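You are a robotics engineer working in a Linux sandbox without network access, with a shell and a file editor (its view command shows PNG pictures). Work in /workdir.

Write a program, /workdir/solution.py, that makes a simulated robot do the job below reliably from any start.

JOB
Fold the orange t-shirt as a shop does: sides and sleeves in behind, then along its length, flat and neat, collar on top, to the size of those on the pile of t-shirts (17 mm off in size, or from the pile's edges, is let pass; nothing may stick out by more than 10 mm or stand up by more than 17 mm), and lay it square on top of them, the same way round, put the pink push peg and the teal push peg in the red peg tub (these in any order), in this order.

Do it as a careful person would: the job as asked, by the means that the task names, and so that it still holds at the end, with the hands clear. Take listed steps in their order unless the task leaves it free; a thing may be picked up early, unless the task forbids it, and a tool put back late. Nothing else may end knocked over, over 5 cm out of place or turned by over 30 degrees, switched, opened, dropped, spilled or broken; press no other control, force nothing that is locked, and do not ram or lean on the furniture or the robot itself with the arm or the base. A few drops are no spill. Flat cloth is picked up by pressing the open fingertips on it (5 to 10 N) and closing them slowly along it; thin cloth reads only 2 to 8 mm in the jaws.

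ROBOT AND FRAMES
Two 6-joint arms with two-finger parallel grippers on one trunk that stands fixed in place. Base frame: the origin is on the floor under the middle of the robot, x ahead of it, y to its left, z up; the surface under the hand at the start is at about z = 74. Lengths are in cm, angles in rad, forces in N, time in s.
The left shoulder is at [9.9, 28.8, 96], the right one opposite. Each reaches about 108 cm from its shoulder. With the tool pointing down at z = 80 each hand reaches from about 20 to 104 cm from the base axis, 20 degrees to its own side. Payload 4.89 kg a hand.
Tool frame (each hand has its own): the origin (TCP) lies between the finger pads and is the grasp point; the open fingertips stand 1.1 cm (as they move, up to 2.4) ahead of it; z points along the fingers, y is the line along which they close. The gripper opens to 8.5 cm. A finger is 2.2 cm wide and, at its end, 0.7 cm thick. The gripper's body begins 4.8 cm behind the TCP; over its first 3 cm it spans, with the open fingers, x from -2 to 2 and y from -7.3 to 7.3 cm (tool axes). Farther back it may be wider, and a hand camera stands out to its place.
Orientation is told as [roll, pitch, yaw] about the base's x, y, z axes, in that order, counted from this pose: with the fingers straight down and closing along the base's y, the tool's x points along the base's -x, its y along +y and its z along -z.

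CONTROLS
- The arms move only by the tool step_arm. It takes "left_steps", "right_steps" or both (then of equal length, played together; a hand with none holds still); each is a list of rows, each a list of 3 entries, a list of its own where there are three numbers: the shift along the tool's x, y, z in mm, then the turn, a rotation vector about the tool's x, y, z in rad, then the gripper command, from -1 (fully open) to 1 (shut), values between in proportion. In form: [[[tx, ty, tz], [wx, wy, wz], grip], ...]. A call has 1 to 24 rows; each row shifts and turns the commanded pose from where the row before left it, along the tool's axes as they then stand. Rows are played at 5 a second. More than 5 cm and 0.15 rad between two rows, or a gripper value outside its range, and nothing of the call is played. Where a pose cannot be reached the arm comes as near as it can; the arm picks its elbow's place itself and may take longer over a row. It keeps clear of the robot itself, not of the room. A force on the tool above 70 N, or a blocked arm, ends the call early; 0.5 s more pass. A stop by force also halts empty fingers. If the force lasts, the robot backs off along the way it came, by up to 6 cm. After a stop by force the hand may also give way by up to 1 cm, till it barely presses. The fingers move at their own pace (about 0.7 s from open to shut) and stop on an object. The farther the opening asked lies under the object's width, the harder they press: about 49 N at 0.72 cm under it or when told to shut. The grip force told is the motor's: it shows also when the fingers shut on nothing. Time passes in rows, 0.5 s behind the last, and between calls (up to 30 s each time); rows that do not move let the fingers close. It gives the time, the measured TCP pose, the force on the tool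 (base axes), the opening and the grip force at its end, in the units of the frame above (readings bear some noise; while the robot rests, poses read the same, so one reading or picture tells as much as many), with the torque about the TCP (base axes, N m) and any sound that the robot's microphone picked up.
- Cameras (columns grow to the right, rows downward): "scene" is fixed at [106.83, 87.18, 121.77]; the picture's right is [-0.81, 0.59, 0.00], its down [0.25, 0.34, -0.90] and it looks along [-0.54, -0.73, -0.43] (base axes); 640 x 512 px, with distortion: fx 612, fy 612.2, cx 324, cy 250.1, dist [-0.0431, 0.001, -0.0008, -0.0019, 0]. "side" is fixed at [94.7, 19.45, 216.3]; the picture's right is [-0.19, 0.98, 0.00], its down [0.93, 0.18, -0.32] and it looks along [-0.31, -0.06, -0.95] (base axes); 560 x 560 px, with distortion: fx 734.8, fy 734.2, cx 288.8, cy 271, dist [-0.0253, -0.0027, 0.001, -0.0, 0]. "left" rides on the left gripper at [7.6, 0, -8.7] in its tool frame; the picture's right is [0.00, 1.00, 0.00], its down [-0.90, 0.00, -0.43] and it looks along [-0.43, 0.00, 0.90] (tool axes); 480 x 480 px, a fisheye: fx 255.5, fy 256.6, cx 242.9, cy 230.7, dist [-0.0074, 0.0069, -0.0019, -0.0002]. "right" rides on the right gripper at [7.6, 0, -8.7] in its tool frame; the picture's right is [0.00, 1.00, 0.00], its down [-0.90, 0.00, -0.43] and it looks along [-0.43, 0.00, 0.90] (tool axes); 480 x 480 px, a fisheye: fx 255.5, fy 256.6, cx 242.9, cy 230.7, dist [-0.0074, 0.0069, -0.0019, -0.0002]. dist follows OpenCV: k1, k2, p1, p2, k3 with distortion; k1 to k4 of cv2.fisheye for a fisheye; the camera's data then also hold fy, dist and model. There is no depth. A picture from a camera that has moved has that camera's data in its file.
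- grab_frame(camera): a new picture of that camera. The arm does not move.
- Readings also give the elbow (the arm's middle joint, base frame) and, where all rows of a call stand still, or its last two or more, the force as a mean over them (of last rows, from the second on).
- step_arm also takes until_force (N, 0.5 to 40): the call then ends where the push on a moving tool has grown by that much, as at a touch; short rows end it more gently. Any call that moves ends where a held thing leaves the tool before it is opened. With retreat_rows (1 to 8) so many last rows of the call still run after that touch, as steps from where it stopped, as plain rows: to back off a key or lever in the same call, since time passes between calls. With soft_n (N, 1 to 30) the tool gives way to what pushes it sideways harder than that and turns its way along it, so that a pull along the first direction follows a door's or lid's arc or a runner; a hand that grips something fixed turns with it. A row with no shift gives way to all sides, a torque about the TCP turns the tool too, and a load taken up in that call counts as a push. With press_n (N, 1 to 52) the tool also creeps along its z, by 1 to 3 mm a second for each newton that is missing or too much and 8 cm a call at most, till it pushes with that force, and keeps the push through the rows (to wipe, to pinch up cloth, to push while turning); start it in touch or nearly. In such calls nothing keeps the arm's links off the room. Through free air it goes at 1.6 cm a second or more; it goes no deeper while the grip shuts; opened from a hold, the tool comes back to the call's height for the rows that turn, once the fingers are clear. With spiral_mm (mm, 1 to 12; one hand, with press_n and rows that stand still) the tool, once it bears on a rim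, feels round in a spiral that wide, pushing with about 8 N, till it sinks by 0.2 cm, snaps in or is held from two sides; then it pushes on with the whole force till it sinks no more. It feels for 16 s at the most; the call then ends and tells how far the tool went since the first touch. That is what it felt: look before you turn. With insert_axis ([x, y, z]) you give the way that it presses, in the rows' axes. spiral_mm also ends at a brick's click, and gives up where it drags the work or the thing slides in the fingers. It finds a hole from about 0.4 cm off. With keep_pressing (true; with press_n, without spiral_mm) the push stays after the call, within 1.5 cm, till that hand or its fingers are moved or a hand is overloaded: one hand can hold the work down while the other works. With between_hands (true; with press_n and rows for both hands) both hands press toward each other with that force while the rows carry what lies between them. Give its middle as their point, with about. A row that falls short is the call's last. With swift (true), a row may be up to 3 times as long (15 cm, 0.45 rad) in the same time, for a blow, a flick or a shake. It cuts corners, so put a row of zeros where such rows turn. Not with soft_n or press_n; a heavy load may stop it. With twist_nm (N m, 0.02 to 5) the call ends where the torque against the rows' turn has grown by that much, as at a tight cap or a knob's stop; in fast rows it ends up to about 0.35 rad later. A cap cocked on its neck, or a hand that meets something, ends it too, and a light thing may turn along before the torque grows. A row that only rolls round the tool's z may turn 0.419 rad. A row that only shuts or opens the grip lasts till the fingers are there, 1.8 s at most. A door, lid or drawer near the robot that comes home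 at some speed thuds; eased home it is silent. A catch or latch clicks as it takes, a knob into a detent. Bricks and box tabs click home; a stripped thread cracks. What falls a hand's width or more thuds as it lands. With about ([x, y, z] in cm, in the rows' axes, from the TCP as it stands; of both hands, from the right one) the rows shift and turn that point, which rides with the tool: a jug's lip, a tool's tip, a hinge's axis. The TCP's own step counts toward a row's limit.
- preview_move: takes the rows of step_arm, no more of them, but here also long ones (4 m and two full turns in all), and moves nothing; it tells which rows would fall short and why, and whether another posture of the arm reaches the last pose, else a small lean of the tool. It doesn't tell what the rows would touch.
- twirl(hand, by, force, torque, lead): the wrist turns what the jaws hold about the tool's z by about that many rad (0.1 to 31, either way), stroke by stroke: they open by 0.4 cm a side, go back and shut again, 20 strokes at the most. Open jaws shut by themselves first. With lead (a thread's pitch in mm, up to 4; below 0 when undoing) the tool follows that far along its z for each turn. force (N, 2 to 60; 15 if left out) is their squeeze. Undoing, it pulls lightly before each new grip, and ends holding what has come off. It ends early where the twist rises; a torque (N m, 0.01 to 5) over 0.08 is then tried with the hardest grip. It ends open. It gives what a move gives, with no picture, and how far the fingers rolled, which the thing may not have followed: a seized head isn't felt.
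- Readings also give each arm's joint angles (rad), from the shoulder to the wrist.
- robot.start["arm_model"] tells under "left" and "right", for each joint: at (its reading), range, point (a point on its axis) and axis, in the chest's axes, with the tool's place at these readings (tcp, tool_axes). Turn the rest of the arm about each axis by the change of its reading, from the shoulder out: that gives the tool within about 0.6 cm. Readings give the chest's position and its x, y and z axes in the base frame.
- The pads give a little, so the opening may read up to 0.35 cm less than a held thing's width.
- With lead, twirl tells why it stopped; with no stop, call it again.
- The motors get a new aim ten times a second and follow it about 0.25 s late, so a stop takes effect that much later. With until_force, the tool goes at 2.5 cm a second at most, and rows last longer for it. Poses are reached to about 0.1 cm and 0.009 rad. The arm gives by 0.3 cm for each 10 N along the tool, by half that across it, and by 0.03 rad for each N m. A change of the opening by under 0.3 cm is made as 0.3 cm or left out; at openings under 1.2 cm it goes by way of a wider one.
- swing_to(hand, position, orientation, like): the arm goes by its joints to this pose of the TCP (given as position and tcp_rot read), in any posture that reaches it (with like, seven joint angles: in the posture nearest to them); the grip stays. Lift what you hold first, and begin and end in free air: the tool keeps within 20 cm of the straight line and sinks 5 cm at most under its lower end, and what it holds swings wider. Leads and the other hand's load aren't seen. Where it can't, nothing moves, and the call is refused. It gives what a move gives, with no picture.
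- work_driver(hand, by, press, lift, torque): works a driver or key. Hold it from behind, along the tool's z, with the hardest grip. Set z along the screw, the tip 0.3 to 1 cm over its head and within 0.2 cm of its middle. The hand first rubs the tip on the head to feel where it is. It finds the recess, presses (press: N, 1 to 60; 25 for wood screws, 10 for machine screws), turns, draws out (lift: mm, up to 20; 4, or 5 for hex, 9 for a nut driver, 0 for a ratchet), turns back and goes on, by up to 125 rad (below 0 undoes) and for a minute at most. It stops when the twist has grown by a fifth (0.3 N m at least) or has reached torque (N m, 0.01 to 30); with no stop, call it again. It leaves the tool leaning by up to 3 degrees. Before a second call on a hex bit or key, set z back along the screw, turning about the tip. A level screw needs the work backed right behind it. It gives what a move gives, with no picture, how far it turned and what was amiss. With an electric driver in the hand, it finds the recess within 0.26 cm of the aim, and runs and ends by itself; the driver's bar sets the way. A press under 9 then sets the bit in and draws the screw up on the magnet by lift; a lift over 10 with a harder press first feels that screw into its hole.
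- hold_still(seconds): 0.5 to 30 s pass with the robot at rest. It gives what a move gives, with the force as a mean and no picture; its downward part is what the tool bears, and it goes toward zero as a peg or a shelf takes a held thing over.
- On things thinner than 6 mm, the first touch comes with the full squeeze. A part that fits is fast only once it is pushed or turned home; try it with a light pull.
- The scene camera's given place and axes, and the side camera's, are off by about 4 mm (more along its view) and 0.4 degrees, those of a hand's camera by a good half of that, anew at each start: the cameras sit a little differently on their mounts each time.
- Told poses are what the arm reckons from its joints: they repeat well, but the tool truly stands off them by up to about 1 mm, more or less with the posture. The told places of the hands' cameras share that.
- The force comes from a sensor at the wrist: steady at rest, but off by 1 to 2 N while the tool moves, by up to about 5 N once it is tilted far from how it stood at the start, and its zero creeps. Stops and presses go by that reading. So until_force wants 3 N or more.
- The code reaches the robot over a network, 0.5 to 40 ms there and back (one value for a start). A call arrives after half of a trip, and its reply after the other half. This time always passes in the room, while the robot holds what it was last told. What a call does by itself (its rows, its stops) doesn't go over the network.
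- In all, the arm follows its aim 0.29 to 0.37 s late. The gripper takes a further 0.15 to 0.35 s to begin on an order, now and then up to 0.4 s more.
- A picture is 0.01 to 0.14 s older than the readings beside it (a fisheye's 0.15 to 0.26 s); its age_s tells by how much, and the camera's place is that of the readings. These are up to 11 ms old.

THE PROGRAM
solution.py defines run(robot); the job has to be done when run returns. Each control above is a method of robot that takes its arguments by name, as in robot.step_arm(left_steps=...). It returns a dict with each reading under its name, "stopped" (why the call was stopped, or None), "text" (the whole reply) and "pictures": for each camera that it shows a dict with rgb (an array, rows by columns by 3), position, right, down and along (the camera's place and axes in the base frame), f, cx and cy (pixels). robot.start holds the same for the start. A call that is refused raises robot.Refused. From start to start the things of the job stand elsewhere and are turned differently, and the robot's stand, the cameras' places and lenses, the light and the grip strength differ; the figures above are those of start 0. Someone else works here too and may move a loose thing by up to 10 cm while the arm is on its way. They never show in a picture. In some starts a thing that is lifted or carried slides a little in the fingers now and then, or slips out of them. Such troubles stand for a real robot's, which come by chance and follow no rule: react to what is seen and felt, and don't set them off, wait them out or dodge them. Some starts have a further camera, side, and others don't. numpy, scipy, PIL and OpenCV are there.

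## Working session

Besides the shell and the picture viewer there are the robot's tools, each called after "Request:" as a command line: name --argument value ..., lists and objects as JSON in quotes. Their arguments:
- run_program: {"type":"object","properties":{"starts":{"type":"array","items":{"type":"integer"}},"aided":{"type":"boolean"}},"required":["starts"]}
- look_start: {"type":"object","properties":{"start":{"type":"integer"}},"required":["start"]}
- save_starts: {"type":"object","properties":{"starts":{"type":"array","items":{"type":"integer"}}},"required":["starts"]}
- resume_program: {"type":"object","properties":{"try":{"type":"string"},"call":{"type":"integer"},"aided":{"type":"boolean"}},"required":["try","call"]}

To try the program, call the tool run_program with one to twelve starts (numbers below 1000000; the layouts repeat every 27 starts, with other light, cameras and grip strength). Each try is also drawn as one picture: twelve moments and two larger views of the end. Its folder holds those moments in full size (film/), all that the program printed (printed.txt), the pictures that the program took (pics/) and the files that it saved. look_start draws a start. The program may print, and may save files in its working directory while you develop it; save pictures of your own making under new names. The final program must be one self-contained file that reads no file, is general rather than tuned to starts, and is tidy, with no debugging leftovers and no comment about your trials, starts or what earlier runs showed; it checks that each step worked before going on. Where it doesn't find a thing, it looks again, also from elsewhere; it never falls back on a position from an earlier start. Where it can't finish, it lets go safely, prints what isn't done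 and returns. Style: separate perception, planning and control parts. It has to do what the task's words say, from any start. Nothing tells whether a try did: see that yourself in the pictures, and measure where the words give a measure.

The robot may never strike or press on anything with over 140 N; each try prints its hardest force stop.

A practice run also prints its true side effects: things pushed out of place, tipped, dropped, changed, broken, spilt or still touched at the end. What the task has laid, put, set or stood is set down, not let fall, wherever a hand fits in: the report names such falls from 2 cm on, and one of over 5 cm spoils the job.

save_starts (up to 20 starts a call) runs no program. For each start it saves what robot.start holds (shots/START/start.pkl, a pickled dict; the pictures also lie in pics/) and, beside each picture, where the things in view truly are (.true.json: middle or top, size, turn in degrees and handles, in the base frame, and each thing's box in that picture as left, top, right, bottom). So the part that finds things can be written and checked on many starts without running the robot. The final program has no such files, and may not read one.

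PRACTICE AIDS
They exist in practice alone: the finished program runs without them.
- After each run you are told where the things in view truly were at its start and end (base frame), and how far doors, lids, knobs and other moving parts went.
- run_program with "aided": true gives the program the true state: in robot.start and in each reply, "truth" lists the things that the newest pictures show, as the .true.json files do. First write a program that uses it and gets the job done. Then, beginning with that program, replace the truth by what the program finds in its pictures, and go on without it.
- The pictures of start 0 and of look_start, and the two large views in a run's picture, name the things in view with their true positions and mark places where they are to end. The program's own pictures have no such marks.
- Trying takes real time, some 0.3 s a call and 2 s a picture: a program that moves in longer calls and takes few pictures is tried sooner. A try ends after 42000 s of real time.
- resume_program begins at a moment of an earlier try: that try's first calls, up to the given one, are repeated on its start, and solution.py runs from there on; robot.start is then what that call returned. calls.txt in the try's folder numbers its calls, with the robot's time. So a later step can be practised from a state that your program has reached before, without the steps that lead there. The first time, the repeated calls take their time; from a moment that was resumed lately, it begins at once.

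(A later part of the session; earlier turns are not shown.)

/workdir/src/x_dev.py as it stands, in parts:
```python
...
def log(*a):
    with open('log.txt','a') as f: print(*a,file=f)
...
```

```bash
cd /workdir; cat runs/023_*/printed.txt; cat /tmp/u.sh; cat dev/lg.py; python3 dev/lg.py 023 X,MT1,MN1,N1,MN3,N3,MS1,S1,MU1,U1,MS2,S2,MU2,U2 | cut -c1-260
```

```text
python3 dev/lg.py $1 $2 $3 $4 $5 $6 $7 2>&1 | uniq | cut -c1-230
import sys,glob,re
# lg.py run tags(comma; also M=measured,X=trouble/short,V=variant) [starts]
run=sys.argv[1]; tags=sys.argv[2].split(',')
dirs=[f'/workdir/runs/{run}_start{s}' for s in sys.argv[3:]] or sorted(glob.glob(f'/workdir/runs/{run}_*'),key=lambda d:int(d.split('start')[1]))
def c(s): return re.sub(r'\s+',' ',s.replace('], [','|').replace(', ',' ').replace('[[','').replace(']]','').replace("'",'').replace('np.float64',''))
for d in dirs:
    print('==',d.split('start')[1],end=' ')
    L=open(d+'/log.txt').read().splitlines()
    print(c(L[0]) if 'V' in tags else '',*[c(l)[:40] for l in L if l.startswith('plan') and 'V' in tags])
    for l in L:
        if l.startswith('# ') and l.split()[1] in tags: print('  ',re.sub(r' T\d+ ',' ',c(l[2:]),count=1))
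        if l.startswith('measured') and ('M' in tags or 'M'+l.split()[1] in tags): print('  ',c(l[9:]))
        if 'X' in tags and l.startswith(('TROUBLE','SHORT','measure ','search','moved','noticed')): print('  ',c(l)[:210])
== 40 
   T1 0 [0.78 0.81]
   N1 own 7.9 2.4 0.7|7.9 -4.8 1.1|2.5 2.8 0.8|3.5 -6.1 1.4 cor 10.2 -8.9 1.9|8.4 9.5 0.1|-10.4 8.8 0.5|-9.6 -9.6 1.6 neck [10.7 -2.4 0.2] mid [-0.4 -0.6 1.1] top 3.1 0.29
   N1 [ 0.95 -0.07] 2.7 len [22.26 20.65] w [19.25 19.31 19.38] pile (array([-0.22 -0.02]) (-1.6))
   N1 own 7.9 2.4 0.7|7.9 -4.8 1.1|2.5 2.8 0.8|3.5 -6.1 1.4 cor 10.2 -8.9 1.9|8.4 9.5 0.1|-10.4 8.8 0.5|-9.6 -9.6 1.6 neck [10.7 -2.4 0.2] mid [-0.4 -0.6 1.1] top 3.1 0.29
   N3 own 7.9 2.4 0.7|7.9 -4.9 1.1|2.5 2.8 0.8|3.5 -6.2 1.4 cor 10.6 -8.7 1.8|8.4 9.5 0.2|-10.4 8.8 0.5|-9.6 -9.6 1.6 neck [10.8 -2.5 0.2] mid [-0.4 -0.6 1.1] top 3.1 0.29
   N3 [ 0.96 -0.1 ] 2.3 len [22.19 20.72] w [19.01 19.26 19.51] pile (array([-0.22 -0.02]) (-1.6))
   N3 own 7.9 2.4 0.7|7.9 -4.9 1.1|2.5 2.8 0.8|3.5 -6.2 1.4 cor 10.6 -8.7 1.8|8.4 9.5 0.2|-10.4 8.8 0.5|-9.6 -9.6 1.6 neck [10.8 -2.5 0.2] mid [-0.4 -0.6 1.1] top 3.1 0.29
   SHORT 0.7 3 [clock: 256.5 "left joints allow a turn about the tools z of: [2.793 -3.142]" "right joints allow a turn about the tools z of: [5.411 -0.524]" stopped in row 3 (right hand): the held thing left the 
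   S1 own 7.5 2.3 0.7|6.8 -5.3 1.1|2.2 2.7 0.9|2.4 -6.2 1.4 cor 10.5 -8.1 0.8|7.9 9.5 0.2|-10.4 9.1 0.4|-10.6 -9.1 1.2 neck [9.8 -2.8 0.2] mid [-1.2 -0.4 1.1] top 3.2 0.28
   S1 [ 0.29 -0.05] 1.1 len [21.95 20.36] w [18.83 19.18 19.52] pile (array([-0.22 -0.02]) (-1.6))
   S1 own 7.5 2.3 0.7|6.8 -5.3 1.1|2.2 2.7 0.9|2.4 -6.2 1.4 cor 10.5 -8.1 0.8|7.9 9.5 0.2|-10.4 9.1 0.4|-10.6 -9.1 1.2 neck [9.8 -2.8 0.2] mid [-1.2 -0.4 1.1] top 3.2 0.28
   U1 own 7.5 2.3 0.7|6.8 -5.3 1.1|2.2 2.7 0.9|2.4 -6.2 1.3 cor 10.5 -8.0 0.8|10.2 7.1 0.7|-10.4 9.1 0.4|-10.6 -9.1 1.2 neck [9.9 -2.8 0.2] mid [-1.1 -0.5 1.1] top 3.2 0.29
   U1 [ 0.36 -0.03] 0.9 len [22.09 20.44] w [18.82 19.22 19.62] pile (array([-0.22 -0.02]) (-1.6))
   U1 own 7.5 2.3 0.7|6.8 -5.3 1.1|2.2 2.7 0.9|2.4 -6.2 1.3 cor 10.5 -8.0 0.8|10.2 7.1 0.7|-10.4 9.1 0.4|-10.6 -9.1 1.2 neck [9.9 -2.8 0.2] mid [-1.1 -0.5 1.1] top 3.2 0.29
== 47 
   T1 0 [0.87 0.68]
   N1 own 7.5 0.6 0.8|8.0 -2.7 0.9|0.6 5.2 0.9|2.1 -5.4 1.4 cor 10.5 8.7 0.8|-10.0 9.6 1.6|-11.9 -6.4 1.3|7.5 -8.5 0.9 neck [9.9 0.7 0.4] mid [-1.3 1.0 1.1] top 3.2 0.27
   N1 [-0.04 0.6 ] -2.8 len [22.22 21.58] w [18.53 18.56 18.59] pile (array([-0.06 0.04]) (0.8))
   N1 own 7.5 0.6 0.8|8.0 -2.7 0.9|0.6 5.2 0.9|2.1 -5.4 1.4 cor 10.5 8.7 0.8|-10.0 9.6 1.6|-11.9 -6.4 1.3|7.5 -8.5 0.9 neck [9.9 0.7 0.4] mid [-1.3 1.0 1.1] top 3.2 0.27
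   N3 own 7.5 0.6 0.9|8.0 -2.7 0.9|0.6 5.2 0.9|2.0 -5.4 1.4 cor 10.4 8.9 0.6|-10.0 9.6 1.6|-11.9 -6.4 1.3|8.2 -8.1 1.1 neck [9.9 0.5 0.4] mid [-1.3 0.9 1.1] top 3.2 0.27
   N3 [-0.04 0.64] -2.5 len [22.2 21.62] w [18.72 18.65 18.59] pile (array([-0.06 0.04]) (0.8))
   N3 own 7.5 0.6 0.9|8.0 -2.7 0.9|0.6 5.2 0.9|2.0 -5.4 1.4 cor 10.4 8.9 0.6|-10.0 9.6 1.6|-11.9 -6.4 1.3|8.2 -8.1 1.1 neck [9.9 0.5 0.4] mid [-1.3 0.9 1.1] top 3.2 0.27
   SHORT 0.9 3 [clock: 232.9 "left joints allow a turn about the tools z of: [2.094 -3.84]" "right joints allow a turn about the tools z of: [4.887 -1.047]" stopped in row 3 (left hand): the held thing left the to
   S1 own 7.5 0.5 1.0|8.0 -2.7 0.9|0.4 5.0 0.9|2.1 -5.6 1.4 cor 10.1 8.9 0.9|-9.2 9.6 1.9|-11.7 -6.7 1.3|8.2 -8.2 0.8 neck [9.8 0.4 0.3] mid [-1.3 0.7 1.1] top 3.3 0.27
   S1 [-0. 0.28] -0.8 len [21.88 21.2 ] w [18.18 18.44 18.7 ] pile (array([-0.06 0.04]) (0.8))
   S1 own 7.5 0.5 1.0|8.0 -2.7 0.9|0.4 5.0 0.9|2.1 -5.6 1.4 cor 10.1 8.9 0.9|-9.2 9.6 1.9|-11.7 -6.7 1.3|8.2 -8.2 0.8 neck [9.8 0.4 0.3] mid [-1.3 0.7 1.1] top 3.3 0.27
   U1 own 7.5 0.5 1.0|7.9 -2.7 1.0|0.5 5.0 0.9|2.0 -5.6 1.4 cor 10.2 8.9 0.7|-9.3 9.6 1.8|-11.7 -6.7 1.3|8.8 -7.9 1.6 neck [9.8 0.2 0.3] mid [-1.3 0.7 1.1] top 3.3 0.27
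   U1 [0.05 0.26] -1.1 len [22.01 21.32] w [18.33 18.46 18.59] pile (array([-0.06 0.04]) (0.8))
   U1 own 7.5 0.5 1.0|7.9 -2.7 1.0|0.5 5.0 0.9|2.0 -5.6 1.4 cor 10.2 8.9 0.7|-9.3 9.6 1.8|-11.7 -6.7 1.3|8.8 -7.9 1.6 neck [9.8 0.2 0.3] mid [-1.3 0.7 1.1] top 3.3 0.27
== 51 
   noticed pile [ 84.75 -23.64 74. ]
   T1 0 [0.71 0.76]
   N1 own 7.3 1.4 0.7|5.4 -4.3 1.5|1.2 5.9 1.0|3.0 -4.9 2.0 cor 9.9 -7.5 1.1|10.4 7.2 1.1|-10.5 9.8 0.8|-10.8 -8.6 0.3 neck [10.0 -1.7 0.2] mid [-1.2 0.2 1.2] top 3.0 0.27
   N1 [-0.24 0.17] -0.1 len [22.4 21.73] w [18.83 18. 17.17] pile (array([0.17 0.06]) (-0.3))
   N1 own 7.3 1.4 0.7|5.4 -4.3 1.5|1.2 5.9 1.0|3.0 -4.9 2.0 cor 9.9 -7.5 1.1|10.4 7.2 1.1|-10.5 9.8 0.8|-10.8 -8.6 0.3 neck [10.0 -1.7 0.2] mid [-1.2 0.2 1.2] top 3.0 0.27
   N3 own 7.4 1.4 0.8|5.4 -4.3 1.4|1.2 5.9 1.0|3.1 -4.8 1.6 cor 10.7 -7.0 0.8|10.6 7.6 0.8|-10.4 9.8 0.8|-10.8 -8.6 0.3 neck [10.2 -1.6 0.2] mid [-1.1 0.2 1.2] top 3.0 0.28
   N3 [-0.19 0.16] -0.2 len [22.4 22.37] w [18.89 18.1 17.32] pile (array([0.17 0.06]) (-0.3))
   N3 own 7.4 1.4 0.8|5.4 -4.3 1.4|1.2 5.9 1.0|3.1 -4.8 1.6 cor 10.7 -7.0 0.8|10.6 7.6 0.8|-10.4 9.8 0.8|-10.8 -8.6 0.3 neck [10.2 -1.6 0.2] mid [-1.1 0.2 1.2] top 3.0 0.28
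== 56 
   T1 0 [0.81 0.81]
   N1 own 8.2 3.4 0.9|8.8 -1.3 1.0|1.1 5.4 0.9|3.8 -5.2 1.4 cor 10.5 8.6 1.1|-10.1 9.0 0.7|-9.4 -9.5 1.5|11.0 -7.4 0.1 neck [11.0 -1.1 0.1] mid [-0.1 0.0 1.1] top 2.6 0.28
   N1 [0.95 0.06] 2.3 len [22.07 22.14] w [18.64 18.53 18.42] pile (array([-0.08 0.16]) (-0.7))
   N1 own 8.2 3.4 0.9|8.8 -1.3 1.0|1.1 5.4 0.9|3.8 -5.2 1.4 cor 10.5 8.6 1.1|-10.1 9.0 0.7|-9.4 -9.5 1.5|11.0 -7.4 0.1 neck [11.0 -1.1 0.1] mid [-0.1 0.0 1.1] top 2.6 0.28
   N3 own 8.2 3.4 1.0|8.7 -1.3 1.0|1.0 5.4 0.9|3.8 -5.2 1.3 cor 10.4 8.9 0.5|-10.1 9.0 0.7|-9.4 -9.5 1.6|11.5 -7.1 0.7 neck [11.1 -1.0 0.1] mid [-0.0 0.1 1.1] top 2.6 0.28
   N3 [0.94 0.06] 2.5 len [22.04 21.7 ] w [18.61 18.58 18.56] pile (array([-0.08 0.16]) (-0.7))
   N3 own 8.2 3.4 1.0|8.7 -1.3 1.0|1.0 5.4 0.9|3.8 -5.2 1.3 cor 10.4 8.9 0.5|-10.1 9.0 0.7|-9.4 -9.5 1.6|11.5 -7.1 0.7 neck [11.1 -1.0 0.1] mid [-0.0 0.1 1.1] top 2.6 0.28
   SHORT 1.0 3 [clock: 244.2 "left joints allow a turn about the tools z of: [1.745 -4.189]" "right joints allow a turn about the tools z of: [4.538 -1.396]" stopped in row 3 (left hand): the held thing left the t
   S1 own 7.7 3.0 1.0|8.0 -1.9 1.0|0.7 5.2 0.9|2.7 -5.4 1.4 cor 10.0 8.4 0.9|-10.0 9.6 0.5|-10.6 -8.8 1.4|9.8 -8.6 1.8 neck [10.4 -1.5 0.2] mid [-0.8 0.1 1.1] top 2.7 0.28
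   S1 [0.33 0.04] -0.8 len [22.15 21.45] w [18.5 18.46 18.43] pile (array([-0.08 0.16]) (-0.7))
   S1 own 7.7 3.0 1.0|8.0 -1.9 1.0|0.7 5.2 0.9|2.7 -5.4 1.4 cor 10.0 8.4 0.9|-10.0 9.6 0.5|-10.6 -8.8 1.4|9.8 -8.6 1.8 neck [10.4 -1.5 0.2] mid [-0.8 0.1 1.1] top 2.7 0.28
   U1 own 8.2 2.8 0.9|8.3 -2.0 1.0|1.3 5.4 0.9|3.4 -5.2 1.4 cor 12.4 7.2 -1.3|-7.9 10.3 0.6|-9.8 -8.0 2.8|10.6 -9.0 0.7 neck [11.8 -2.2 -0.6] mid [0.4 0.3 1.1] top 4.2 0.28
   U1 [1.47 0.28] -4.5 len [21.32 20.85] w [18.57 18.53 18.48] pile (array([-0.08 0.16]) (-0.7))
   U1 own 8.2 2.8 0.9|8.3 -2.0 1.0|1.3 5.4 0.9|3.4 -5.2 1.4 cor 12.4 7.2 -1.3|-7.9 10.3 0.6|-9.8 -8.0 2.8|10.6 -9.0 0.7 neck [11.8 -2.2 -0.6] mid [0.4 0.3 1.1] top 4.2 0.28
   S2 own 6.8 2.8 0.9|7.7 -2.0 1.2|0.2 5.1 0.9|3.1 -5.4 1.4 cor 10.6 8.2 0.3|-10.0 9.5 1.4|-10.6 -8.9 1.6|10.1 -8.8 1.3 neck [11.1 -1.5 0.1] mid [-0.8 -0.0 1.1] top 2.8 0.28
   S2 [ 0.47 -0.2 ] -1.7 len [22.46 21.81] w [18.58 18.34 18.1 ] pile (array([-0.17 0.12]) (-0.7))
   S2 own 6.8 2.8 0.9|7.7 -2.0 1.2|0.2 5.1 0.9|3.1 -5.4 1.4 cor 10.6 8.2 0.3|-10.0 9.5 1.4|-10.6 -8.9 1.6|10.1 -8.8 1.3 neck [11.1 -1.5 0.1] mid [-0.8 -0.0 1.1] top 2.8 0.28
   U2 own 6.8 2.8 0.9|7.8 -2.0 1.2|0.2 5.1 0.9|2.9 -5.4 1.4 cor 10.7 8.2 0.3|-10.0 9.5 1.4|-10.6 -8.9 1.6|10.2 -8.8 1.2 neck [11.1 -1.6 0.1] mid [-0.8 -0.0 1.1] top 2.7 0.29
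   U2 [ 0.5 -0.17] -1.6 len [22.59 21.87] w [18.71 18.42 18.13] pile (array([-0.17 0.12]) (-0.7))
   U2 own 6.8 2.8 0.9|7.8 -2.0 1.2|0.2 5.1 0.9|2.9 -5.4 1.4 cor 10.7 8.2 0.3|-10.0 9.5 1.4|-10.6 -8.9 1.6|10.2 -8.8 1.2 neck [11.1 -1.6 0.1] mid [-0.8 -0.0 1.1] top 2.7 0.29
== 60 
   noticed pile [ 67.46 -45.02 74. ]
   noticed pile [ 66.28 -48.85 74. ]
   T1 0 [0.83 0.76]
   N1 own 8.1 1.7 1.0|8.2 -2.4 1.0|0.6 5.5 1.0|3.9 -4.8 1.5 cor 11.4 -6.5 0.9|10.8 8.2 1.4|-10.1 10.2 0.7|-10.3 -7.5 1.8 neck [10.2 -1.0 0.9] mid [-0.6 0.8 1.1] top 2.8 0.27
   N1 [0.62 1.01] 0.7 len [22.23 22.64] w [18.96 18.31 17.66] pile (array([ 0.14 -0.04]) (-1.3))
   N1 own 8.1 1.7 1.0|8.2 -2.4 1.0|0.6 5.5 1.0|3.9 -4.8 1.5 cor 11.4 -6.5 0.9|10.8 8.2 1.4|-10.1 10.2 0.7|-10.3 -7.5 1.8 neck [10.2 -1.0 0.9] mid [-0.6 0.8 1.1] top 2.8 0.27
   N3 own 8.1 1.8 0.9|8.2 -2.5 1.0|0.6 5.5 1.0|3.8 -4.7 1.4 cor 11.1 -6.7 1.2|10.7 8.9 0.6|-10.1 10.2 0.7|-10.3 -7.5 1.8 neck [10.5 -0.8 1.1] mid [-0.5 0.8 1.1] top 2.8 0.27
   N3 [0.65 1.01] 0.9 len [22.15 22.64] w [18.97 18.38 17.78] pile (array([ 0.14 -0.04]) (-1.3))
   N3 own 8.1 1.8 0.9|8.2 -2.5 1.0|0.6 5.5 1.0|3.8 -4.7 1.4 cor 11.1 -6.7 1.2|10.7 8.9 0.6|-10.1 10.2 0.7|-10.3 -7.5 1.8 neck [10.5 -0.8 1.1] mid [-0.5 0.8 1.1] top 2.8 0.27
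   SHORT 0.8 3 [clock: 223.4 "left joints allow a turn about the tools z of: [2.618 -3.316]" "right joints allow a turn about the tools z of: [5.236 -0.698]" stopped in row 3 (left hand): the held thing left the t
   S1 own 7.9 1.1 0.9|8.1 -2.8 1.0|0.5 5.0 1.2|3.3 -5.6 1.4 cor 10.4 -8.2 1.0|10.1 8.5 1.0|-10.1 9.7 1.0|-10.5 -7.8 1.6 neck [10.6 -1.1 0.6] mid [-0.7 0.2 1.1] top 2.9 0.27
   S1 [0.4 0.24] -0.5 len [21.83 22.25] w [18.48 18.24 18. ] pile (array([ 0.05 -0.01]) (-1.3))
   S1 own 7.9 1.1 0.9|8.1 -2.8 1.0|0.5 5.0 1.2|3.3 -5.6 1.4 cor 10.4 -8.2 1.0|10.1 8.5 1.0|-10.1 9.7 1.0|-10.5 -7.8 1.6 neck [10.6 -1.1 0.6] mid [-0.7 0.2 1.1] top 2.9 0.27
   U1 own 8.1 1.0 0.9|8.2 -2.9 1.0|0.8 5.1 1.1|3.5 -5.5 1.3 cor 10.4 -8.8 0.6|12.1 7.8 -0.8|-9.3 10.2 1.3|-10.2 -7.6 2.3 neck [11.5 -1.7 0.1] mid [-0.1 0.3 1.1] top 3.1 0.28
   U1 [1. 0.29] -3.0 len [22.21 22.3 ] w [19.08 18.56 18.03] pile (array([ 0.14 -0.04]) (-1.3))
   U1 own 8.1 1.0 0.9|8.2 -2.9 1.0|0.8 5.1 1.1|3.5 -5.5 1.3 cor 10.4 -8.8 0.6|12.1 7.8 -0.8|-9.3 10.2 1.3|-10.2 -7.6 2.3 neck [11.5 -1.7 0.1] mid [-0.1 0.3 1.1] top 3.1 0.28
   SHORT 0.8 3 [clock: 260.6 "left joints allow a turn about the tools z of: [2.618 -3.316]" "right joints allow a turn about the tools z of: [5.236 -0.698]" stopped in row 3 (right hand): the held thing left the 
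   S2 own 7.7 1.2 0.9|8.0 -2.8 1.0|0.4 5.0 1.3|3.3 -5.6 1.4 cor 10.2 -8.6 1.0|10.7 8.7 0.4|-10.0 9.8 1.1|-10.5 -7.8 1.7 neck [10.9 -1.1 0.3] mid [-0.6 0.3 1.1] top 2.8 0.28
   S2 [0.41 0.09] -0.8 len [22.23 22.26] w [18.85 18.45 18.04] pile (array([ 0.05 -0.01]) (-1.3))
   S2 own 7.7 1.2 0.9|8.0 -2.8 1.0|0.4 5.0 1.3|3.3 -5.6 1.4 cor 10.2 -8.6 1.0|10.7 8.7 0.4|-10.0 9.8 1.1|-10.5 -7.8 1.7 neck [10.9 -1.1 0.3] mid [-0.6 0.3 1.1] top 2.8 0.28
   U2 own 7.7 1.2 0.9|8.0 -2.8 1.0|0.4 5.0 1.3|3.3 -5.6 1.4 cor 10.2 -8.5 0.8|10.7 8.7 0.4|-10.0 9.8 1.1|-10.5 -7.8 1.7 neck [10.9 -1.1 0.3] mid [-0.6 0.3 1.1] top 2.8 0.28
   U2 [0.43 0.14] -0.7 len [22.28 22.23] w [18.71 18.46 18.21] pile (array([ 0.05 -0.01]) (-1.3))
   U2 own 7.7 1.2 0.9|8.0 -2.8 1.0|0.4 5.0 1.3|3.3 -5.6 1.4 cor 10.2 -8.5 0.8|10.7 8.7 0.4|-10.0 9.8 1.1|-10.5 -7.8 1.7 neck [10.9 -1.1 0.3] mid [-0.6 0.3 1.1] top 2.8 0.28
== 61 
   T1 0 [0.75 0.92]
   N1 own 8.0 1.4 0.7|8.4 -2.3 0.9|1.8 2.2 1.0|3.9 -6.5 2.2 cor 10.2 -8.6 0.8|10.8 6.4 0.6|-9.9 8.7 0.8|-9.8 -9.3 1.3 neck [11.7 0.0 -0.1] mid [-0.1 -0.5 1.2] top 4.7 0.27
   N1 [ 0.96 -0.62] 0.3 len [21.62 21.19] w [18.4 17.69 16.98] pile (array([-0.1 0.25]) (-0.7))
   N1 own 8.0 1.4 0.7|8.4 -2.3 0.9|1.8 2.2 1.0|3.9 -6.5 2.2 cor 10.2 -8.6 0.8|10.8 6.4 0.6|-9.9 8.7 0.8|-9.8 -9.3 1.3 neck [11.7 0.0 -0.1] mid [-0.1 -0.5 1.2] top 4.7 0.27
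   N3 own 8.1 1.4 0.7|8.3 -2.4 0.9|1.9 2.2 1.0|3.9 -6.7 1.9 cor 10.9 -8.1 0.0|10.8 7.3 0.2|-9.7 8.8 0.8|-9.8 -9.4 1.2 neck [11.9 -0.5 -0.2] mid [-0.0 -0.6 1.1] top 3.2 0.28
   N3 [ 1.19 -0.62] 0.2 len [22.05 20.84] w [18.35 17.8 17.26] pile (array([-0.1 0.25]) (-0.7))
   N3 own 8.1 1.4 0.7|8.3 -2.4 0.9|1.9 2.2 1.0|3.9 -6.7 1.9 cor 10.9 -8.1 0.0|10.8 7.3 0.2|-9.7 8.8 0.8|-9.8 -9.4 1.2 neck [11.9 -0.5 -0.2] mid [-0.0 -0.6 1.1] top 3.2 0.28
   SHORT 0.7 3 [clock: 218.5 "left joints allow a turn about the tools z of: [2.793 -3.142]" "right joints allow a turn about the tools z of: [5.411 -0.698]" stopped in row 3 (right hand): the held thing left the 
   S1 own 7.4 1.9 0.7|7.4 -2.0 0.9|1.3 2.7 1.0|2.5 -6.0 1.9 cor 9.6 -7.7 0.8|9.9 8.2 0.4|-10.0 9.9 0.7|-11.1 -8.1 1.1 neck [10.9 -0.3 0.2] mid [-1.0 0.2 1.1] top 3.2 0.28
   S1 [0.23 0. ] -1.7 len [21.89 21.67] w [18.17 17.5 16.82] pile (array([-0.1 0.25]) (-0.7))
   S1 own 7.4 1.9 0.7|7.4 -2.0 0.9|1.3 2.7 1.0|2.5 -6.0 1.9 cor 9.6 -7.7 0.8|9.9 8.2 0.4|-10.0 9.9 0.7|-11.1 -8.1 1.1 neck [10.9 -0.3 0.2] mid [-1.0 0.2 1.1] top 3.2 0.28
   U1 own 7.4 1.7 0.7|7.4 -2.0 0.9|1.3 2.7 1.0|2.5 -6.1 1.8 cor 8.9 -8.5 0.8|10.0 8.3 0.3|-10.0 9.9 0.7|-11.1 -8.1 1.0 neck [11.0 -0.3 0.2] mid [-1.0 0.2 1.1] top 3.2 0.28
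   U1 [0.27 0.04] -1.5 len [21.91 21.69] w [18.15 17.55 16.95] pile (array([-0.1 0.25]) (-0.7))
   U1 own 7.4 1.7 0.7|7.4 -2.0 0.9|1.3 2.7 1.0|2.5 -6.1 1.8 cor 8.9 -8.5 0.8|10.0 8.3 0.3|-10.0 9.9 0.7|-11.1 -8.1 1.0 neck [11.0 -0.3 0.2] mid [-1.0 0.2 1.1] top 3.2 0.28
== 62 
   T1 0 [0.71 0.76]
   N1 own 7.2 0.7 0.8|6.4 -2.2 1.5|-1.8 4.6 1.6|1.9 -4.9 1.5 cor 7.8 -7.5 0.5|9.1 8.3 1.4|-10.1 10.7 0.4|-12.5 -7.6 1.0 neck [9.0 -0.5 0.2] mid [-1.9 0.8 1.1] top 3.0 0.27
   N1 [-1.14 0.51] -2.1 len [21.62 20.69] w [19.02 18.18 17.34] pile (array([0.19 0.22]) (-1.4))
   N1 own 7.2 0.7 0.8|6.4 -2.2 1.5|-1.8 4.6 1.6|1.9 -4.9 1.5 cor 7.8 -7.5 0.5|9.1 8.3 1.4|-10.1 10.7 0.4|-12.5 -7.6 1.0 neck [9.0 -0.5 0.2] mid [-1.9 0.8 1.1] top 3.0 0.27
   N3 own 7.2 0.7 0.8|6.4 -2.2 1.4|-1.8 4.6 1.6|1.9 -4.9 1.4 cor 7.8 -7.6 0.7|9.2 8.5 1.3|-10.1 10.7 0.5|-12.4 -7.6 1.0 neck [9.2 -0.4 0.2] mid [-1.9 0.8 1.1] top 2.9 0.27
   N3 [-0.95 0.56] -2.0 len [21.83 20.96] w [19.06 18.23 17.41] pile (array([0.19 0.22]) (-1.4))
   N3 own 7.2 0.7 0.8|6.4 -2.2 1.4|-1.8 4.6 1.6|1.9 -4.9 1.4 cor 7.8 -7.6 0.7|9.2 8.5 1.3|-10.1 10.7 0.5|-12.4 -7.6 1.0 neck [9.2 -0.4 0.2] mid [-1.9 0.8 1.1] top 2.9 0.27
   SHORT 1.1 3 [clock: 230.9 "left joints allow a turn about the tools z of: [2.269 -3.84]" "right joints allow a turn about the tools z of: [4.887 -1.047]" stopped in row 3 (right hand): the held thing left the t
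   S1 own 7.5 0.4 0.8|6.7 -2.4 1.5|-1.5 4.3 1.7|2.3 -5.2 1.5 cor 9.0 -7.3 0.7|9.6 8.2 1.2|-9.6 10.4 1.1|-11.6 -7.9 1.6 neck [9.4 -0.7 0.2] mid [-1.6 0.6 1.1] top 2.9 0.26
   S1 [-0.5 0.28] -1.3 len [21.7 21.26] w [18.89 18.15 17.41] pile (array([0.19 0.22]) (-1.4))
   S1 own 7.5 0.4 0.8|6.7 -2.4 1.5|-1.5 4.3 1.7|2.3 -5.2 1.5 cor 9.0 -7.3 0.7|9.6 8.2 1.2|-9.6 10.4 1.1|-11.6 -7.9 1.6 neck [9.4 -0.7 0.2] mid [-1.6 0.6 1.1] top 2.9 0.26
   U1 own 7.5 0.4 0.7|6.8 -2.5 1.4|-1.5 4.3 1.6|2.3 -5.2 1.4 cor 8.9 -7.3 0.6|9.7 8.3 1.1|-9.5 10.5 1.0|-11.6 -7.9 1.6 neck [9.6 -0.7 0.2] mid [-1.6 0.6 1.1] top 2.9 0.27
   U1 [-0.39 0.32] -1.7 len [21.88 21.3 ] w [18.72 18.19 17.67] pile (array([0.19 0.22]) (-1.4))
   U1 own 7.5 0.4 0.7|6.8 -2.5 1.4|-1.5 4.3 1.6|2.3 -5.2 1.4 cor 8.9 -7.3 0.6|9.7 8.3 1.1|-9.5 10.5 1.0|-11.6 -7.9 1.6 neck [9.6 -0.7 0.2] mid [-1.6 0.6 1.1] top 2.9 0.27
== 68 
   T1 0 [0.84 0.79]
   N1 own 8.6 1.5 0.8|8.5 -1.2 1.2|1.1 5.6 1.0|2.4 -5.8 1.5 cor 10.1 -8.4 1.7|9.2 8.4 0.2|-9.7 8.3 1.5|-10.0 -9.3 1.0 neck [10.3 -2.0 0.4] mid [-0.4 -0.3 1.1] top 3.9 0.26
   N1 [ 0.06 -0.13] 1.1 len [20.87 20.85] w [18.95 18.41 17.86] pile (array([ 0.05 -0.09]) (-1.1))
   N1 own 8.6 1.5 0.8|8.5 -1.2 1.2|1.1 5.6 1.0|2.4 -5.8 1.5 cor 10.1 -8.4 1.7|9.2 8.4 0.2|-9.7 8.3 1.5|-10.0 -9.3 1.0 neck [10.3 -2.0 0.4] mid [-0.4 -0.3 1.1] top 3.9 0.26
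   N3 own 8.6 1.5 0.8|8.5 -1.3 1.2|1.2 5.6 1.0|2.4 -5.8 1.4 cor 10.4 -8.3 1.3|9.2 8.4 0.2|-9.7 8.3 1.5|-10.0 -9.3 1.0 neck [10.6 -2.0 0.7] mid [-0.4 -0.2 1.1] top 2.9 0.27
   N3 [ 0.82 -0.12] 0.8 len [22.35 21.05] w [18.93 18.41 17.89] pile (array([ 0.05 -0.09]) (-1.1))
   N3 own 8.6 1.5 0.8|8.5 -1.3 1.2|1.2 5.6 1.0|2.4 -5.8 1.4 cor 10.4 -8.3 1.3|9.2 8.4 0.2|-9.7 8.3 1.5|-10.0 -9.3 1.0 neck [10.6 -2.0 0.7] mid [-0.4 -0.2 1.1] top 2.9 0.27
   SHORT 0.7 3 [clock: 270.2 "left joints allow a turn about the tools z of: [2.269 -3.665]" "right joints allow a turn about the tools z of: [4.887 -1.047]" stopped in row 3 (left hand): the held thing left the t
   S1 own 8.5 1.6 1.0|8.3 -1.5 1.2|1.0 5.6 1.0|2.1 -5.9 1.7 cor 9.4 -8.9 1.8|10.0 7.5 1.6|-9.9 8.5 1.3|-10.2 -9.2 0.8 neck [10.0 -2.0 0.3] mid [-0.7 -0.3 1.1] top 2.6 0.26
   S1 [ 0.53 -0.18] -0.2 len [22. 20.76] w [18.93 18.45 17.96] pile (array([ 0.05 -0.09]) (-1.1))
   S1 own 8.5 1.6 1.0|8.3 -1.5 1.2|1.0 5.6 1.0|2.1 -5.9 1.7 cor 9.4 -8.9 1.8|10.0 7.5 1.6|-9.9 8.5 1.3|-10.2 -9.2 0.8 neck [10.0 -2.0 0.3] mid [-0.7 -0.3 1.1] top 2.6 0.26
   U1 own 8.5 1.6 1.0|8.3 -1.5 1.2|1.0 5.6 1.0|2.1 -5.9 1.5 cor 9.7 -8.7 1.4|10.2 7.7 1.3|-9.8 8.5 1.4|-10.2 -9.2 0.8 neck [10.0 -2.0 0.2] mid [-0.6 -0.3 1.1] top 2.6 0.27
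   U1 [ 0.44 -0.17] -0.2 len [21.96 20.91] w [18.91 18.48 18.06] pile (array([ 0.05 -0.09]) (-1.1))
   U1 own 8.5 1.6 1.0|8.3 -1.5 1.2|1.0 5.6 1.0|2.1 -5.9 1.5 cor 9.7 -8.7 1.4|10.2 7.7 1.3|-9.8 8.5 1.4|-10.2 -9.2 0.8 neck [10.0 -2.0 0.2] mid [-0.6 -0.3 1.1] top 2.6 0.27
== 69 
   T1 0 [0.85 0.56]
   T1 1 [0.88 0.65]
   N1 own 7.5 0.5 0.9|6.9 -2.9 1.2|3.7 6.0 2.1|0.6 -4.9 1.3 cor 10.5 7.2 3.0|-8.2 11.9 0.8|-11.3 -5.2 0.7|8.3 -8.5 1.4 neck [10.3 0.6 0.2] mid [-0.7 1.4 1.2] top 3.8 0.26
   N1 [0.39 0.95] -11.0 len [21.18 21.61] w [17.94 18.02 18.1 ] pile (array([-0.16 0.06]) (-0.3))
   N1 own 7.5 0.5 0.9|6.9 -2.9 1.2|3.7 6.0 2.1|0.6 -4.9 1.3 cor 10.5 7.2 3.0|-8.2 11.9 0.8|-11.3 -5.2 0.7|8.3 -8.5 1.4 neck [10.3 0.6 0.2] mid [-0.7 1.4 1.2] top 3.8 0.26
   N3 own 7.5 0.5 0.9|7.1 -3.0 1.2|3.7 6.0 1.9|0.6 -4.9 1.2 cor 10.6 7.9 2.2|-8.1 11.9 0.9|-11.3 -5.2 0.8|8.3 -8.8 0.8 neck [10.5 0.3 0.2] mid [-0.7 1.4 1.1] top 3.2 0.26
   N3 [0.45 0.94] -11.2 len [20.96 21.68] w [18.01 18.12 18.22] pile (array([-0.16 0.06]) (-0.3))
   N3 own 7.5 0.5 0.9|7.1 -3.0 1.2|3.7 6.0 1.9|0.6 -4.9 1.2 cor 10.6 7.9 2.2|-8.1 11.9 0.9|-11.3 -5.2 0.8|8.3 -8.8 0.8 neck [10.5 0.3 0.2] mid [-0.7 1.4 1.1] top 3.2 0.26
   S1 own 7.0 0.3 0.9|6.9 -2.9 1.2|2.5 5.5 2.1|0.7 -5.4 1.3 cor 9.0 8.4 2.0|-9.8 10.1 1.7|-11.0 -6.5 0.9|8.4 -8.9 0.7 neck [9.7 0.7 0.2] mid [-1.3 0.5 1.2] top 3.4 0.25
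   S1 [0. 0.08] -7.1 len [20.31 21.68] w [17.5 17.35 17.2 ] pile (array([-0.16 0.06]) (-0.3))
   S1 own 7.0 0.3 0.9|6.9 -2.9 1.2|2.5 5.5 2.1|0.7 -5.4 1.3 cor 9.0 8.4 2.0|-9.8 10.1 1.7|-11.0 -6.5 0.9|8.4 -8.9 0.7 neck [9.7 0.7 0.2] mid [-1.3 0.5 1.2] top 3.4 0.25
   U1 own 7.0 0.3 0.9|6.9 -2.9 1.3|2.5 5.5 1.8|0.7 -5.4 1.2 cor 9.3 8.3 1.9|-9.9 10.1 1.6|-11.1 -6.5 0.8|8.4 -9.1 0.6 neck [9.9 0.7 0.2] mid [-1.3 0.6 1.2] top 3.1 0.25
   U1 [-0. 0.11] -6.9 len [20.57 21.84] w [17.43 17.51 17.58] pile (array([-0.16 0.06]) (-0.3))
   U1 own 7.0 0.3 0.9|6.9 -2.9 1.3|2.5 5.5 1.8|0.7 -5.4 1.2 cor 9.3 8.3 1.9|-9.9 10.1 1.6|-11.1 -6.5 0.8|8.4 -9.1 0.6 neck [9.9 0.7 0.2] mid [-1.3 0.6 1.2] top 3.1 0.25
   S2 own 7.0 0.5 0.9|7.0 -2.6 1.2|2.1 5.5 2.0|1.0 -5.4 1.3 cor 8.3 9.1 1.9|-10.5 9.0 1.6|-10.5 -7.3 1.0|8.9 -8.6 0.6 neck [9.7 1.2 0.2] mid [-1.3 0.3 1.2] top 3.3 0.25
   S2 [ 0.02 -0.03] -2.2 len [20.32 21.61] w [17.03 17.23 17.42] pile (array([-0.16 0.06]) (-0.3))
   S2 own 7.0 0.5 0.9|7.0 -2.6 1.2|2.1 5.5 2.0|1.0 -5.4 1.3 cor 8.3 9.1 1.9|-10.5 9.0 1.6|-10.5 -7.3 1.0|8.9 -8.6 0.6 neck [9.7 1.2 0.2] mid [-1.3 0.3 1.2] top 3.3 0.25
   U2 own 7.0 0.5 0.9|7.0 -2.6 1.3|2.1 5.5 1.9|1.0 -5.4 1.2 cor 8.5 9.2 1.7|-10.5 9.0 1.5|-10.5 -7.3 1.0|9.0 -8.7 0.5 neck [9.8 1.1 0.2] mid [-1.3 0.3 1.2] top 3.1 0.25
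   U2 [ 0.04 -0.11] -2.2 len [20.47 21.64] w [17.07 17.34 17.61] pile (array([-0.16 0.06]) (-0.3))
   U2 own 7.0 0.5 0.9|7.0 -2.6 1.3|2.1 5.5 1.9|1.0 -5.4 1.2 cor 8.5 9.2 1.7|-10.5 9.0 1.5|-10.5 -7.3 1.0|9.0 -8.7 0.5 neck [9.8 1.1 0.2] mid [-1.3 0.3 1.2] top 3.1 0.25
== 73 
   T1 0 [0.75 0.75]
   N1 own 8.0 1.9 1.3|8.2 -4.0 1.0|-0.3 4.6 0.9|3.2 -5.2 1.6 cor 8.3 -9.5 0.3|9.7 8.4 0.7|-10.3 10.2 0.8|-11.4 -8.4 0.7 neck [10.3 -0.4 0.2] mid [-1.0 0.3 1.1] top 2.7 0.28
   N1 [0.07 0.39] -1.1 len [22.22 22.19] w [18.51 18.72 18.93] pile (array([-0.15 0.05]) (-0.6))
   N1 own 8.0 1.9 1.3|8.2 -4.0 1.0|-0.3 4.6 0.9|3.2 -5.2 1.6 cor 8.3 -9.5 0.3|9.7 8.4 0.7|-10.3 10.2 0.8|-11.4 -8.4 0.7 neck [10.3 -0.4 0.2] mid [-1.0 0.3 1.1] top 2.7 0.28
   N3 own 8.0 1.8 1.4|8.2 -4.1 1.0|-0.3 4.6 0.9|3.1 -5.2 1.5 cor 8.3 -9.4 0.3|9.8 8.5 1.4|-10.3 10.2 0.8|-11.4 -8.4 0.7 neck [10.2 -0.5 0.2] mid [-1.0 0.4 1.1] top 2.7 0.28
   N3 [0.05 0.35] -1.2 len [22.2 21.87] w [18.57 18.69 18.8 ] pile (array([-0.15 0.05]) (-0.6))
   N3 own 8.0 1.8 1.4|8.2 -4.1 1.0|-0.3 4.6 0.9|3.1 -5.2 1.5 cor 8.3 -9.4 0.3|9.8 8.5 1.4|-10.3 10.2 0.8|-11.4 -8.4 0.7 neck [10.2 -0.5 0.2] mid [-1.0 0.4 1.1] top 2.7 0.28
== 77 
   T1 0 [0.8 0.72]
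   N1 own 7.7 0.4 0.9|7.1 -3.7 1.0|-0.1 4.4 1.0|2.4 -5.6 1.5 cor 10.8 7.8 0.7|-9.0 9.9 1.8|-11.6 -8.0 1.3|8.7 -8.6 0.8 neck [10.1 0.4 0.2] mid [-1.2 0.3 1.0] top 3.2 0.28
   N1 [0.09 0.22] -3.0 len [21.93 21.64] w [18.38 18.46 18.54] pile (array([-0.18 0.2 ]) (-0.9))
   N1 own 7.7 0.4 0.9|7.1 -3.7 1.0|-0.1 4.4 1.0|2.4 -5.6 1.5 cor 10.8 7.8 0.7|-9.0 9.9 1.8|-11.6 -8.0 1.3|8.7 -8.6 0.8 neck [10.1 0.4 0.2] mid [-1.2 0.3 1.0] top 3.2 0.28
   N3 own 7.8 0.3 0.7|7.2 -3.7 1.0|0.2 4.4 1.0|3.3 -5.7 1.4 cor 12.9 6.9 -2.2|-7.7 10.3 1.0|-9.8 -7.6 3.3|9.3 -9.3 0.6 neck [11.8 -1.2 -1.1] mid [0.1 0.4 1.2] top 4.7 0.28
   N3 [1.66 0.22] -4.2 len [20.86 20.2 ] w [18.81 18.58 18.34] pile (array([-0.18 0.2 ]) (-0.9))
   N3 own 7.8 0.3 0.7|7.2 -3.7 1.0|0.2 4.4 1.0|3.3 -5.7 1.4 cor 12.9 6.9 -2.2|-7.7 10.3 1.0|-9.8 -7.6 3.3|9.3 -9.3 0.6 neck [11.8 -1.2 -1.1] mid [0.1 0.4 1.2] top 4.7 0.28
   SHORT 0.8 3 [clock: 266.7 "left joints allow a turn about the tools z of: [1.92 -4.014]" "right joints allow a turn about the tools z of: [4.712 -1.222]" stopped in row 3 (right hand): the held thing left the t
   S1 own 6.6 0.7 0.7|6.5 -3.5 1.1|-1.1 4.4 1.1|2.8 -5.7 1.5 cor 11.4 8.3 -0.5|-9.4 9.9 0.6|-11.0 -8.5 1.4|8.9 -8.7 1.1 neck [11.0 -0.4 0.2] mid [-1.1 0.2 1.1] top 3.5 0.28
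   S1 [0.71 0.03] -3.0 len [22.3 21.52] w [18.68 18.32 17.96] pile (array([-0.18 0.2 ]) (-0.9))
   S1 own 6.6 0.7 0.7|6.5 -3.5 1.1|-1.1 4.4 1.1|2.8 -5.7 1.5 cor 11.4 8.3 -0.5|-9.4 9.9 0.6|-11.0 -8.5 1.4|8.9 -8.7 1.1 neck [11.0 -0.4 0.2] mid [-1.1 0.2 1.1] top 3.5 0.28
   U1 own 6.6 0.7 0.7|6.6 -3.5 1.0|-1.1 4.4 1.1|2.7 -5.7 1.4 cor 11.6 8.1 -0.5|-9.4 9.9 0.6|-11.0 -8.5 1.4|8.9 -8.7 1.0 neck [11.1 -0.5 0.2] mid [-1.1 0.2 1.1] top 3.5 0.28
   U1 [0.8 0.02] -2.8 len [22.29 21.52] w [18.66 18.41 18.15] pile (array([-0.18 0.2 ]) (-0.9))
   U1 own 6.6 0.7 0.7|6.6 -3.5 1.0|-1.1 4.4 1.1|2.7 -5.7 1.4 cor 11.6 8.1 -0.5|-9.4 9.9 0.6|-11.0 -8.5 1.4|8.9 -8.7 1.0 neck [11.1 -0.5 0.2] mid [-1.1 0.2 1.1] top 3.5 0.28
   S2 own 6.2 0.8 0.7|6.5 -3.4 1.1|-1.6 4.2 1.1|2.7 -5.7 1.5 cor 10.6 8.7 0.4|-10.0 9.4 0.6|-11.1 -9.0 0.9|8.9 -8.5 1.3 neck [10.4 0.1 0.2] mid [-1.6 0.1 1.1] top 3.2 0.28
   S2 [ 0.31 -0.08] -0.6 len [22.44 21.56] w [18.76 18.51 18.26] pile (array([-0.28 0.19]) (-0.9))
   S2 own 6.2 0.8 0.7|6.5 -3.4 1.1|-1.6 4.2 1.1|2.7 -5.7 1.5 cor 10.6 8.7 0.4|-10.0 9.4 0.6|-11.1 -9.0 0.9|8.9 -8.5 1.3 neck [10.4 0.1 0.2] mid [-1.6 0.1 1.1] top 3.2 0.28
   U2 own 6.2 0.8 0.7|6.5 -3.4 1.0|-1.6 4.2 1.1|2.7 -5.7 1.4 cor 10.7 8.7 0.2|-10.0 9.4 0.6|-11.3 -8.9 2.0|9.0 -8.5 1.0 neck [10.4 -0.0 0.2] mid [-1.6 0.1 1.1] top 3.1 0.28
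   U2 [ 0.33 -0.12] -0.5 len [22.51 21.74] w [18.79 18.54 18.28] pile (array([-0.18 0.2 ]) (-0.9))
   U2 own 6.2 0.8 0.7|6.5 -3.4 1.0|-1.6 4.2 1.1|2.7 -5.7 1.4 cor 10.7 8.7 0.2|-10.0 9.4 0.6|-11.3 -8.9 2.0|9.0 -8.5 1.0 neck [10.4 -0.0 0.2] mid [-1.6 0.1 1.1] top 3.1 0.28
== 113 
   T1 0 [0.84 0.77]
   N1 own 9.0 2.5 1.0|8.7 -0.7 0.9|4.0 5.9 1.5|1.2 -4.2 1.3 cor 10.8 -8.2 0.1|10.5 8.1 1.5|-9.8 8.5 1.5|-9.8 -8.0 1.8 neck [11.2 -0.4 0.1] mid [-0.0 -0.0 1.1] top 2.9 0.27
   N1 [ 0.87 -0.18] -1.3 len [22. 21.91] w [18.38 18.41 18.45] pile (array([-0.02 -0.01]) (-1.2))
   N1 own 9.0 2.5 1.0|8.7 -0.7 0.9|4.0 5.9 1.5|1.2 -4.2 1.3 cor 10.8 -8.2 0.1|10.5 8.1 1.5|-9.8 8.5 1.5|-9.8 -8.0 1.8 neck [11.2 -0.4 0.1] mid [-0.0 -0.0 1.1] top 2.9 0.27
   N3 own 9.0 2.5 1.0|8.7 -0.7 0.9|3.9 5.9 1.4|1.2 -4.3 1.3 cor 10.3 -8.8 0.8|10.4 8.4 1.5|-9.7 8.5 1.5|-9.8 -8.0 1.8 neck [11.3 -0.3 0.0] mid [-0.0 -0.0 1.1] top 2.9 0.27
   N3 [ 0.73 -0.14] -1.3 len [21.76 21.74] w [18.35 18.45 18.55] pile (array([-0.02 -0.01]) (-1.2))
   N3 own 9.0 2.5 1.0|8.7 -0.7 0.9|3.9 5.9 1.4|1.2 -4.3 1.3 cor 10.3 -8.8 0.8|10.4 8.4 1.5|-9.7 8.5 1.5|-9.8 -8.0 1.8 neck [11.3 -0.3 0.0] mid [-0.0 -0.0 1.1] top 2.9 0.27
   SHORT 0.8 3 [clock: 220.5 "left joints allow a turn about the tools z of: [2.793 -3.142]" "right joints allow a turn about the tools z of: [5.411 -0.524]" stopped in row 3 (left hand): the held thing left the t
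   S1 own 8.9 2.5 1.0|8.5 -0.6 1.0|3.6 6.2 1.5|1.1 -4.2 1.3 cor 10.5 -8.4 0.0|9.5 9.0 1.8|-9.9 8.5 1.2|-9.9 -8.0 1.8 neck [10.9 0.2 0.2] mid [-0.2 0.1 1.1] top 2.8 0.27
   S1 [ 0.55 -0.03] -0.4 len [21.58 21.47] w [18.33 18.4 18.47] pile (array([-0.02 -0.01]) (-1.2))
   S1 own 8.9 2.5 1.0|8.5 -0.6 1.0|3.6 6.2 1.5|1.1 -4.2 1.3 cor 10.5 -8.4 0.0|9.5 9.0 1.8|-9.9 8.5 1.2|-9.9 -8.0 1.8 neck [10.9 0.2 0.2] mid [-0.2 0.1 1.1] top 2.8 0.27
   U1 own 8.8 2.6 1.1|8.6 -0.6 0.9|3.5 6.2 1.4|1.1 -4.2 1.3 cor 10.5 -8.4 -0.4|9.6 9.1 1.6|-9.9 8.5 1.3|-9.9 -8.0 1.8 neck [10.9 0.1 0.2] mid [-0.2 0.1 1.1] top 2.8 0.27
   U1 [ 0.56 -0.02] -0.2 len [21.66 21.44] w [18.3 18.45 18.6 ] pile (array([-0.02 -0.01]) (-1.2))
   U1 own 8.8 2.6 1.1|8.6 -0.6 0.9|3.5 6.2 1.4|1.1 -4.2 1.3 cor 10.5 -8.4 -0.4|9.6 9.1 1.6|-9.9 8.5 1.3|-9.9 -8.0 1.8 neck [10.9 0.1 0.2] mid [-0.2 0.1 1.1] top 2.8 0.27
```

```bash
cd /workdir && python3 - <<'E'
import re
def seg(s,a,b):
    L=open(f'runs/023_start{s}/log.txt').read().splitlines()
    i=[k for k,l in enumerate(L) if l.startswith('# '+a+' ')][-1]; j=[k for k,l in enumerate(L) if l.startswith('# '+b+' ')][0]
    print(s,a,b)
    for l in L[i:j]:
        if l.startswith('t='): print('  ',l.split('|')[0][:60],l.split('|')[2])
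        elif l.startswith('SHORT'): print(l[:400])
seg(56,'S1','U1'); seg(77,'N1','N3'); seg(60,'S1','U1'); seg(47,'S1','U1'); seg(47,'N3','S1')
E
cat dev/tv.py
```

```text
56 S1 U1
   t=255.6    r [67.12, -34.62, 89.44] [0.004, 0.005, 1.166] F[-0.3, 0.5, 0.1] w2.97 g0
   t=260.9    r [62.39, -46.3, 89.42] [0.002, -0.005, 1.166] F[0.1, 0.6, -0.4] w3.05 g0
   t=265.3    r [64.85, -47.29, 88.3] [0.001, 0.0, 1.167] F[0.5, 0.4, -0.9] w8.51 g0
   t=266.4    r [64.88, -47.28, 88.31] [0.001, 0.0, 1.167] F[0.2, 0.3, -0.7] w8.51 g0
   t=269.1    r [65.28, -38.06, 108.34] [-0.005, 0.002, 0.003] F[-0.6, -0.2, -0.7] w8.51 g0
77 N1 N3
   t=243.9    r [74.44, -27.61, 89.5] [0.005, 0.004, 1.342] F[0.6, -0.2, 0.8] w3.04 g0
   t=248.8    r [71.75, -39.96, 89.44] [0.002, -0.003, 1.342] F[0.1, 0.7, 0.6] w3.04 g0
   t=252.6    r [74.44, -40.5, 88.26] [0.0, -0.003, 1.342] F[0.4, -0.1, 0.2] w8.53 g0
   t=253.7    r [74.43, -40.48, 88.3] [0.0, -0.003, 1.342] F[0.4, -0.2, 0.0] w8.53 g0
   t=256.5    r [73.59, -32.67, 108.43] [-0.002, -0.005, 0.001] F[0.0, 0.1, 0.2] w8.53 g0
60 S1 U1
   t=237.0    r [68.36, -34.78, 89.42] [0.007, 0.005, 1.849] F[0.0, -0.2, -0.4] w2.99 g0
   t=241.9    r [71.8, -46.84, 89.49] [-0.005, -0.002, 1.848] F[0.3, 0.0, -0.1] w2.95 g0
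   t=245.8    r [74.44, -46.04, 88.28] [0.002, 0.004, 1.841] F[-0.1, 0.0, -0.7] w8.53 g0
   t=246.9    r [74.46, -46.07, 88.28] [0.004, 0.002, 1.841] F[0.1, 0.1, -0.6] w8.53 g0
   t=250.6    r [70.44, -42.64, 108.42] [0.0, -0.004, 0.004] F[0.2, -0.1, -0.8] w8.53 g0
47 S1 U1
   t=245.1    r [75.87, -27.65, 89.55] [0.003, 0.003, 1.529] F[-0.2, 0.0, 0.3] w3.00 g0
   t=250.3    r [75.43, -40.32, 89.45] [-0.005, -0.007, 1.52] F[-0.2, 0.1, 0.1] w3.00 g0
   t=254.5    r [78.06, -40.47, 88.33] [0.005, 0.003, 1.527] F[-0.4, -0.4, -0.1] w8.51 g0
   t=255.5    r [78.07, -40.47, 88.3] [0.005, 0.003, 1.527] F[-0.6, -0.5, -0.2] w8.51 g0
   t=258.8    r [76.16, -33.98, 108.46] [-0.002, -0.003, -0.002] F[0.0, -0.4, -0.1] w8.51 g0
47 N3 S1
   t=229.3    r [69.73, -40.36, 90.48] [-0.003, -0.202, 1.501] F[-0.1, 0.1, 0.7] w8.51 g0
   t=230.5    r [69.72, -40.35, 82.01] [-0.003, -0.202, 1.493] F[-1.1, 1.1, 11.8] w8.57 g3
   t=231.8    r [70.15, -41.3, 81.89] [-0.004, -0.199, 1.585] F[-1.4, 3.1, 7.9] w8.61 g3
   t=232.9 stopped in row 3 (left hand): the held thing left th  r [70.3, -41.52, 90.06] [0.003, -0.201, 1.583] F[-0.3, -0.2, 0.2] w8.51 g0
SHORT 0.9 3 ['clock: 232.9', "left joints allow a turn about the tool's z of: [2.094, -3.84]", "right joints allow a turn about the tool's z of: [4.887, -1.047]", 'stopped in row 3 (left hand): the held thing left the tool; the commanded pose is now the measured one']
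   t=233.8    r [70.24, -41.36, 90.52] [0.003, -0.201, 1.583] F[-0.2, -0.6, 0.0] w8.51 g0
   t=238.4    r [70.23, -41.37, 90.52] [0.003, -0.201, 1.583] F[-0.3, -0.3, 0.4] w8.51 g0
   t=241.6    r [76.13, -34.02, 108.37] [-0.002, -0.004, -0.003] F[-0.4, -0.4, 0.2] w8.51 g0
import sys,glob,numpy as np,cv2,json
sys.path.insert(0,'/workdir/dev'); from geo import *
# tv.py run cols half u0 z TAG_cam[,TAG_cam..] [starts]  : top views in the frame saved with the picture
run=sys.argv[1]; cols=int(sys.argv[2]); half,u0,z=map(float,sys.argv[3:6]); S=1560//cols; res=half*2/S; ims=[]
dirs=[f'/workdir/runs/{run}_start{s}' for s in sys.argv[7:]] or sorted(glob.glob(f'/workdir/runs/{run}_*'),key=lambda d:int(d.split('start')[1]))
for d in dirs:
  for n in sys.argv[6].split(','):
    try: cam=load(f'{d}/x_{n}.png')
    except Exception: ims.append(np.zeros((S,S,3),'u1')); continue
    x,y,z0,yaw=cam['frame']; c=(x+u0*np.cos(yaw),y+u0*np.sin(yaw))
    t=grid(topview(cam,c,yaw,half,z0+z,res),res); cv2.putText(t,d.split('start')[1]+' '+n,(3,14),0,.5,(0,0,255),1); ims.append(t[:S,:S])
while len(ims)%cols: ims.append(ims[0]*0)
cv2.imwrite('/workdir/view/a.jpg',np.vstack([np.hstack(ims[i:i+cols]) for i in range(0,len(ims),cols)])[...,::-1],[1,88])
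```

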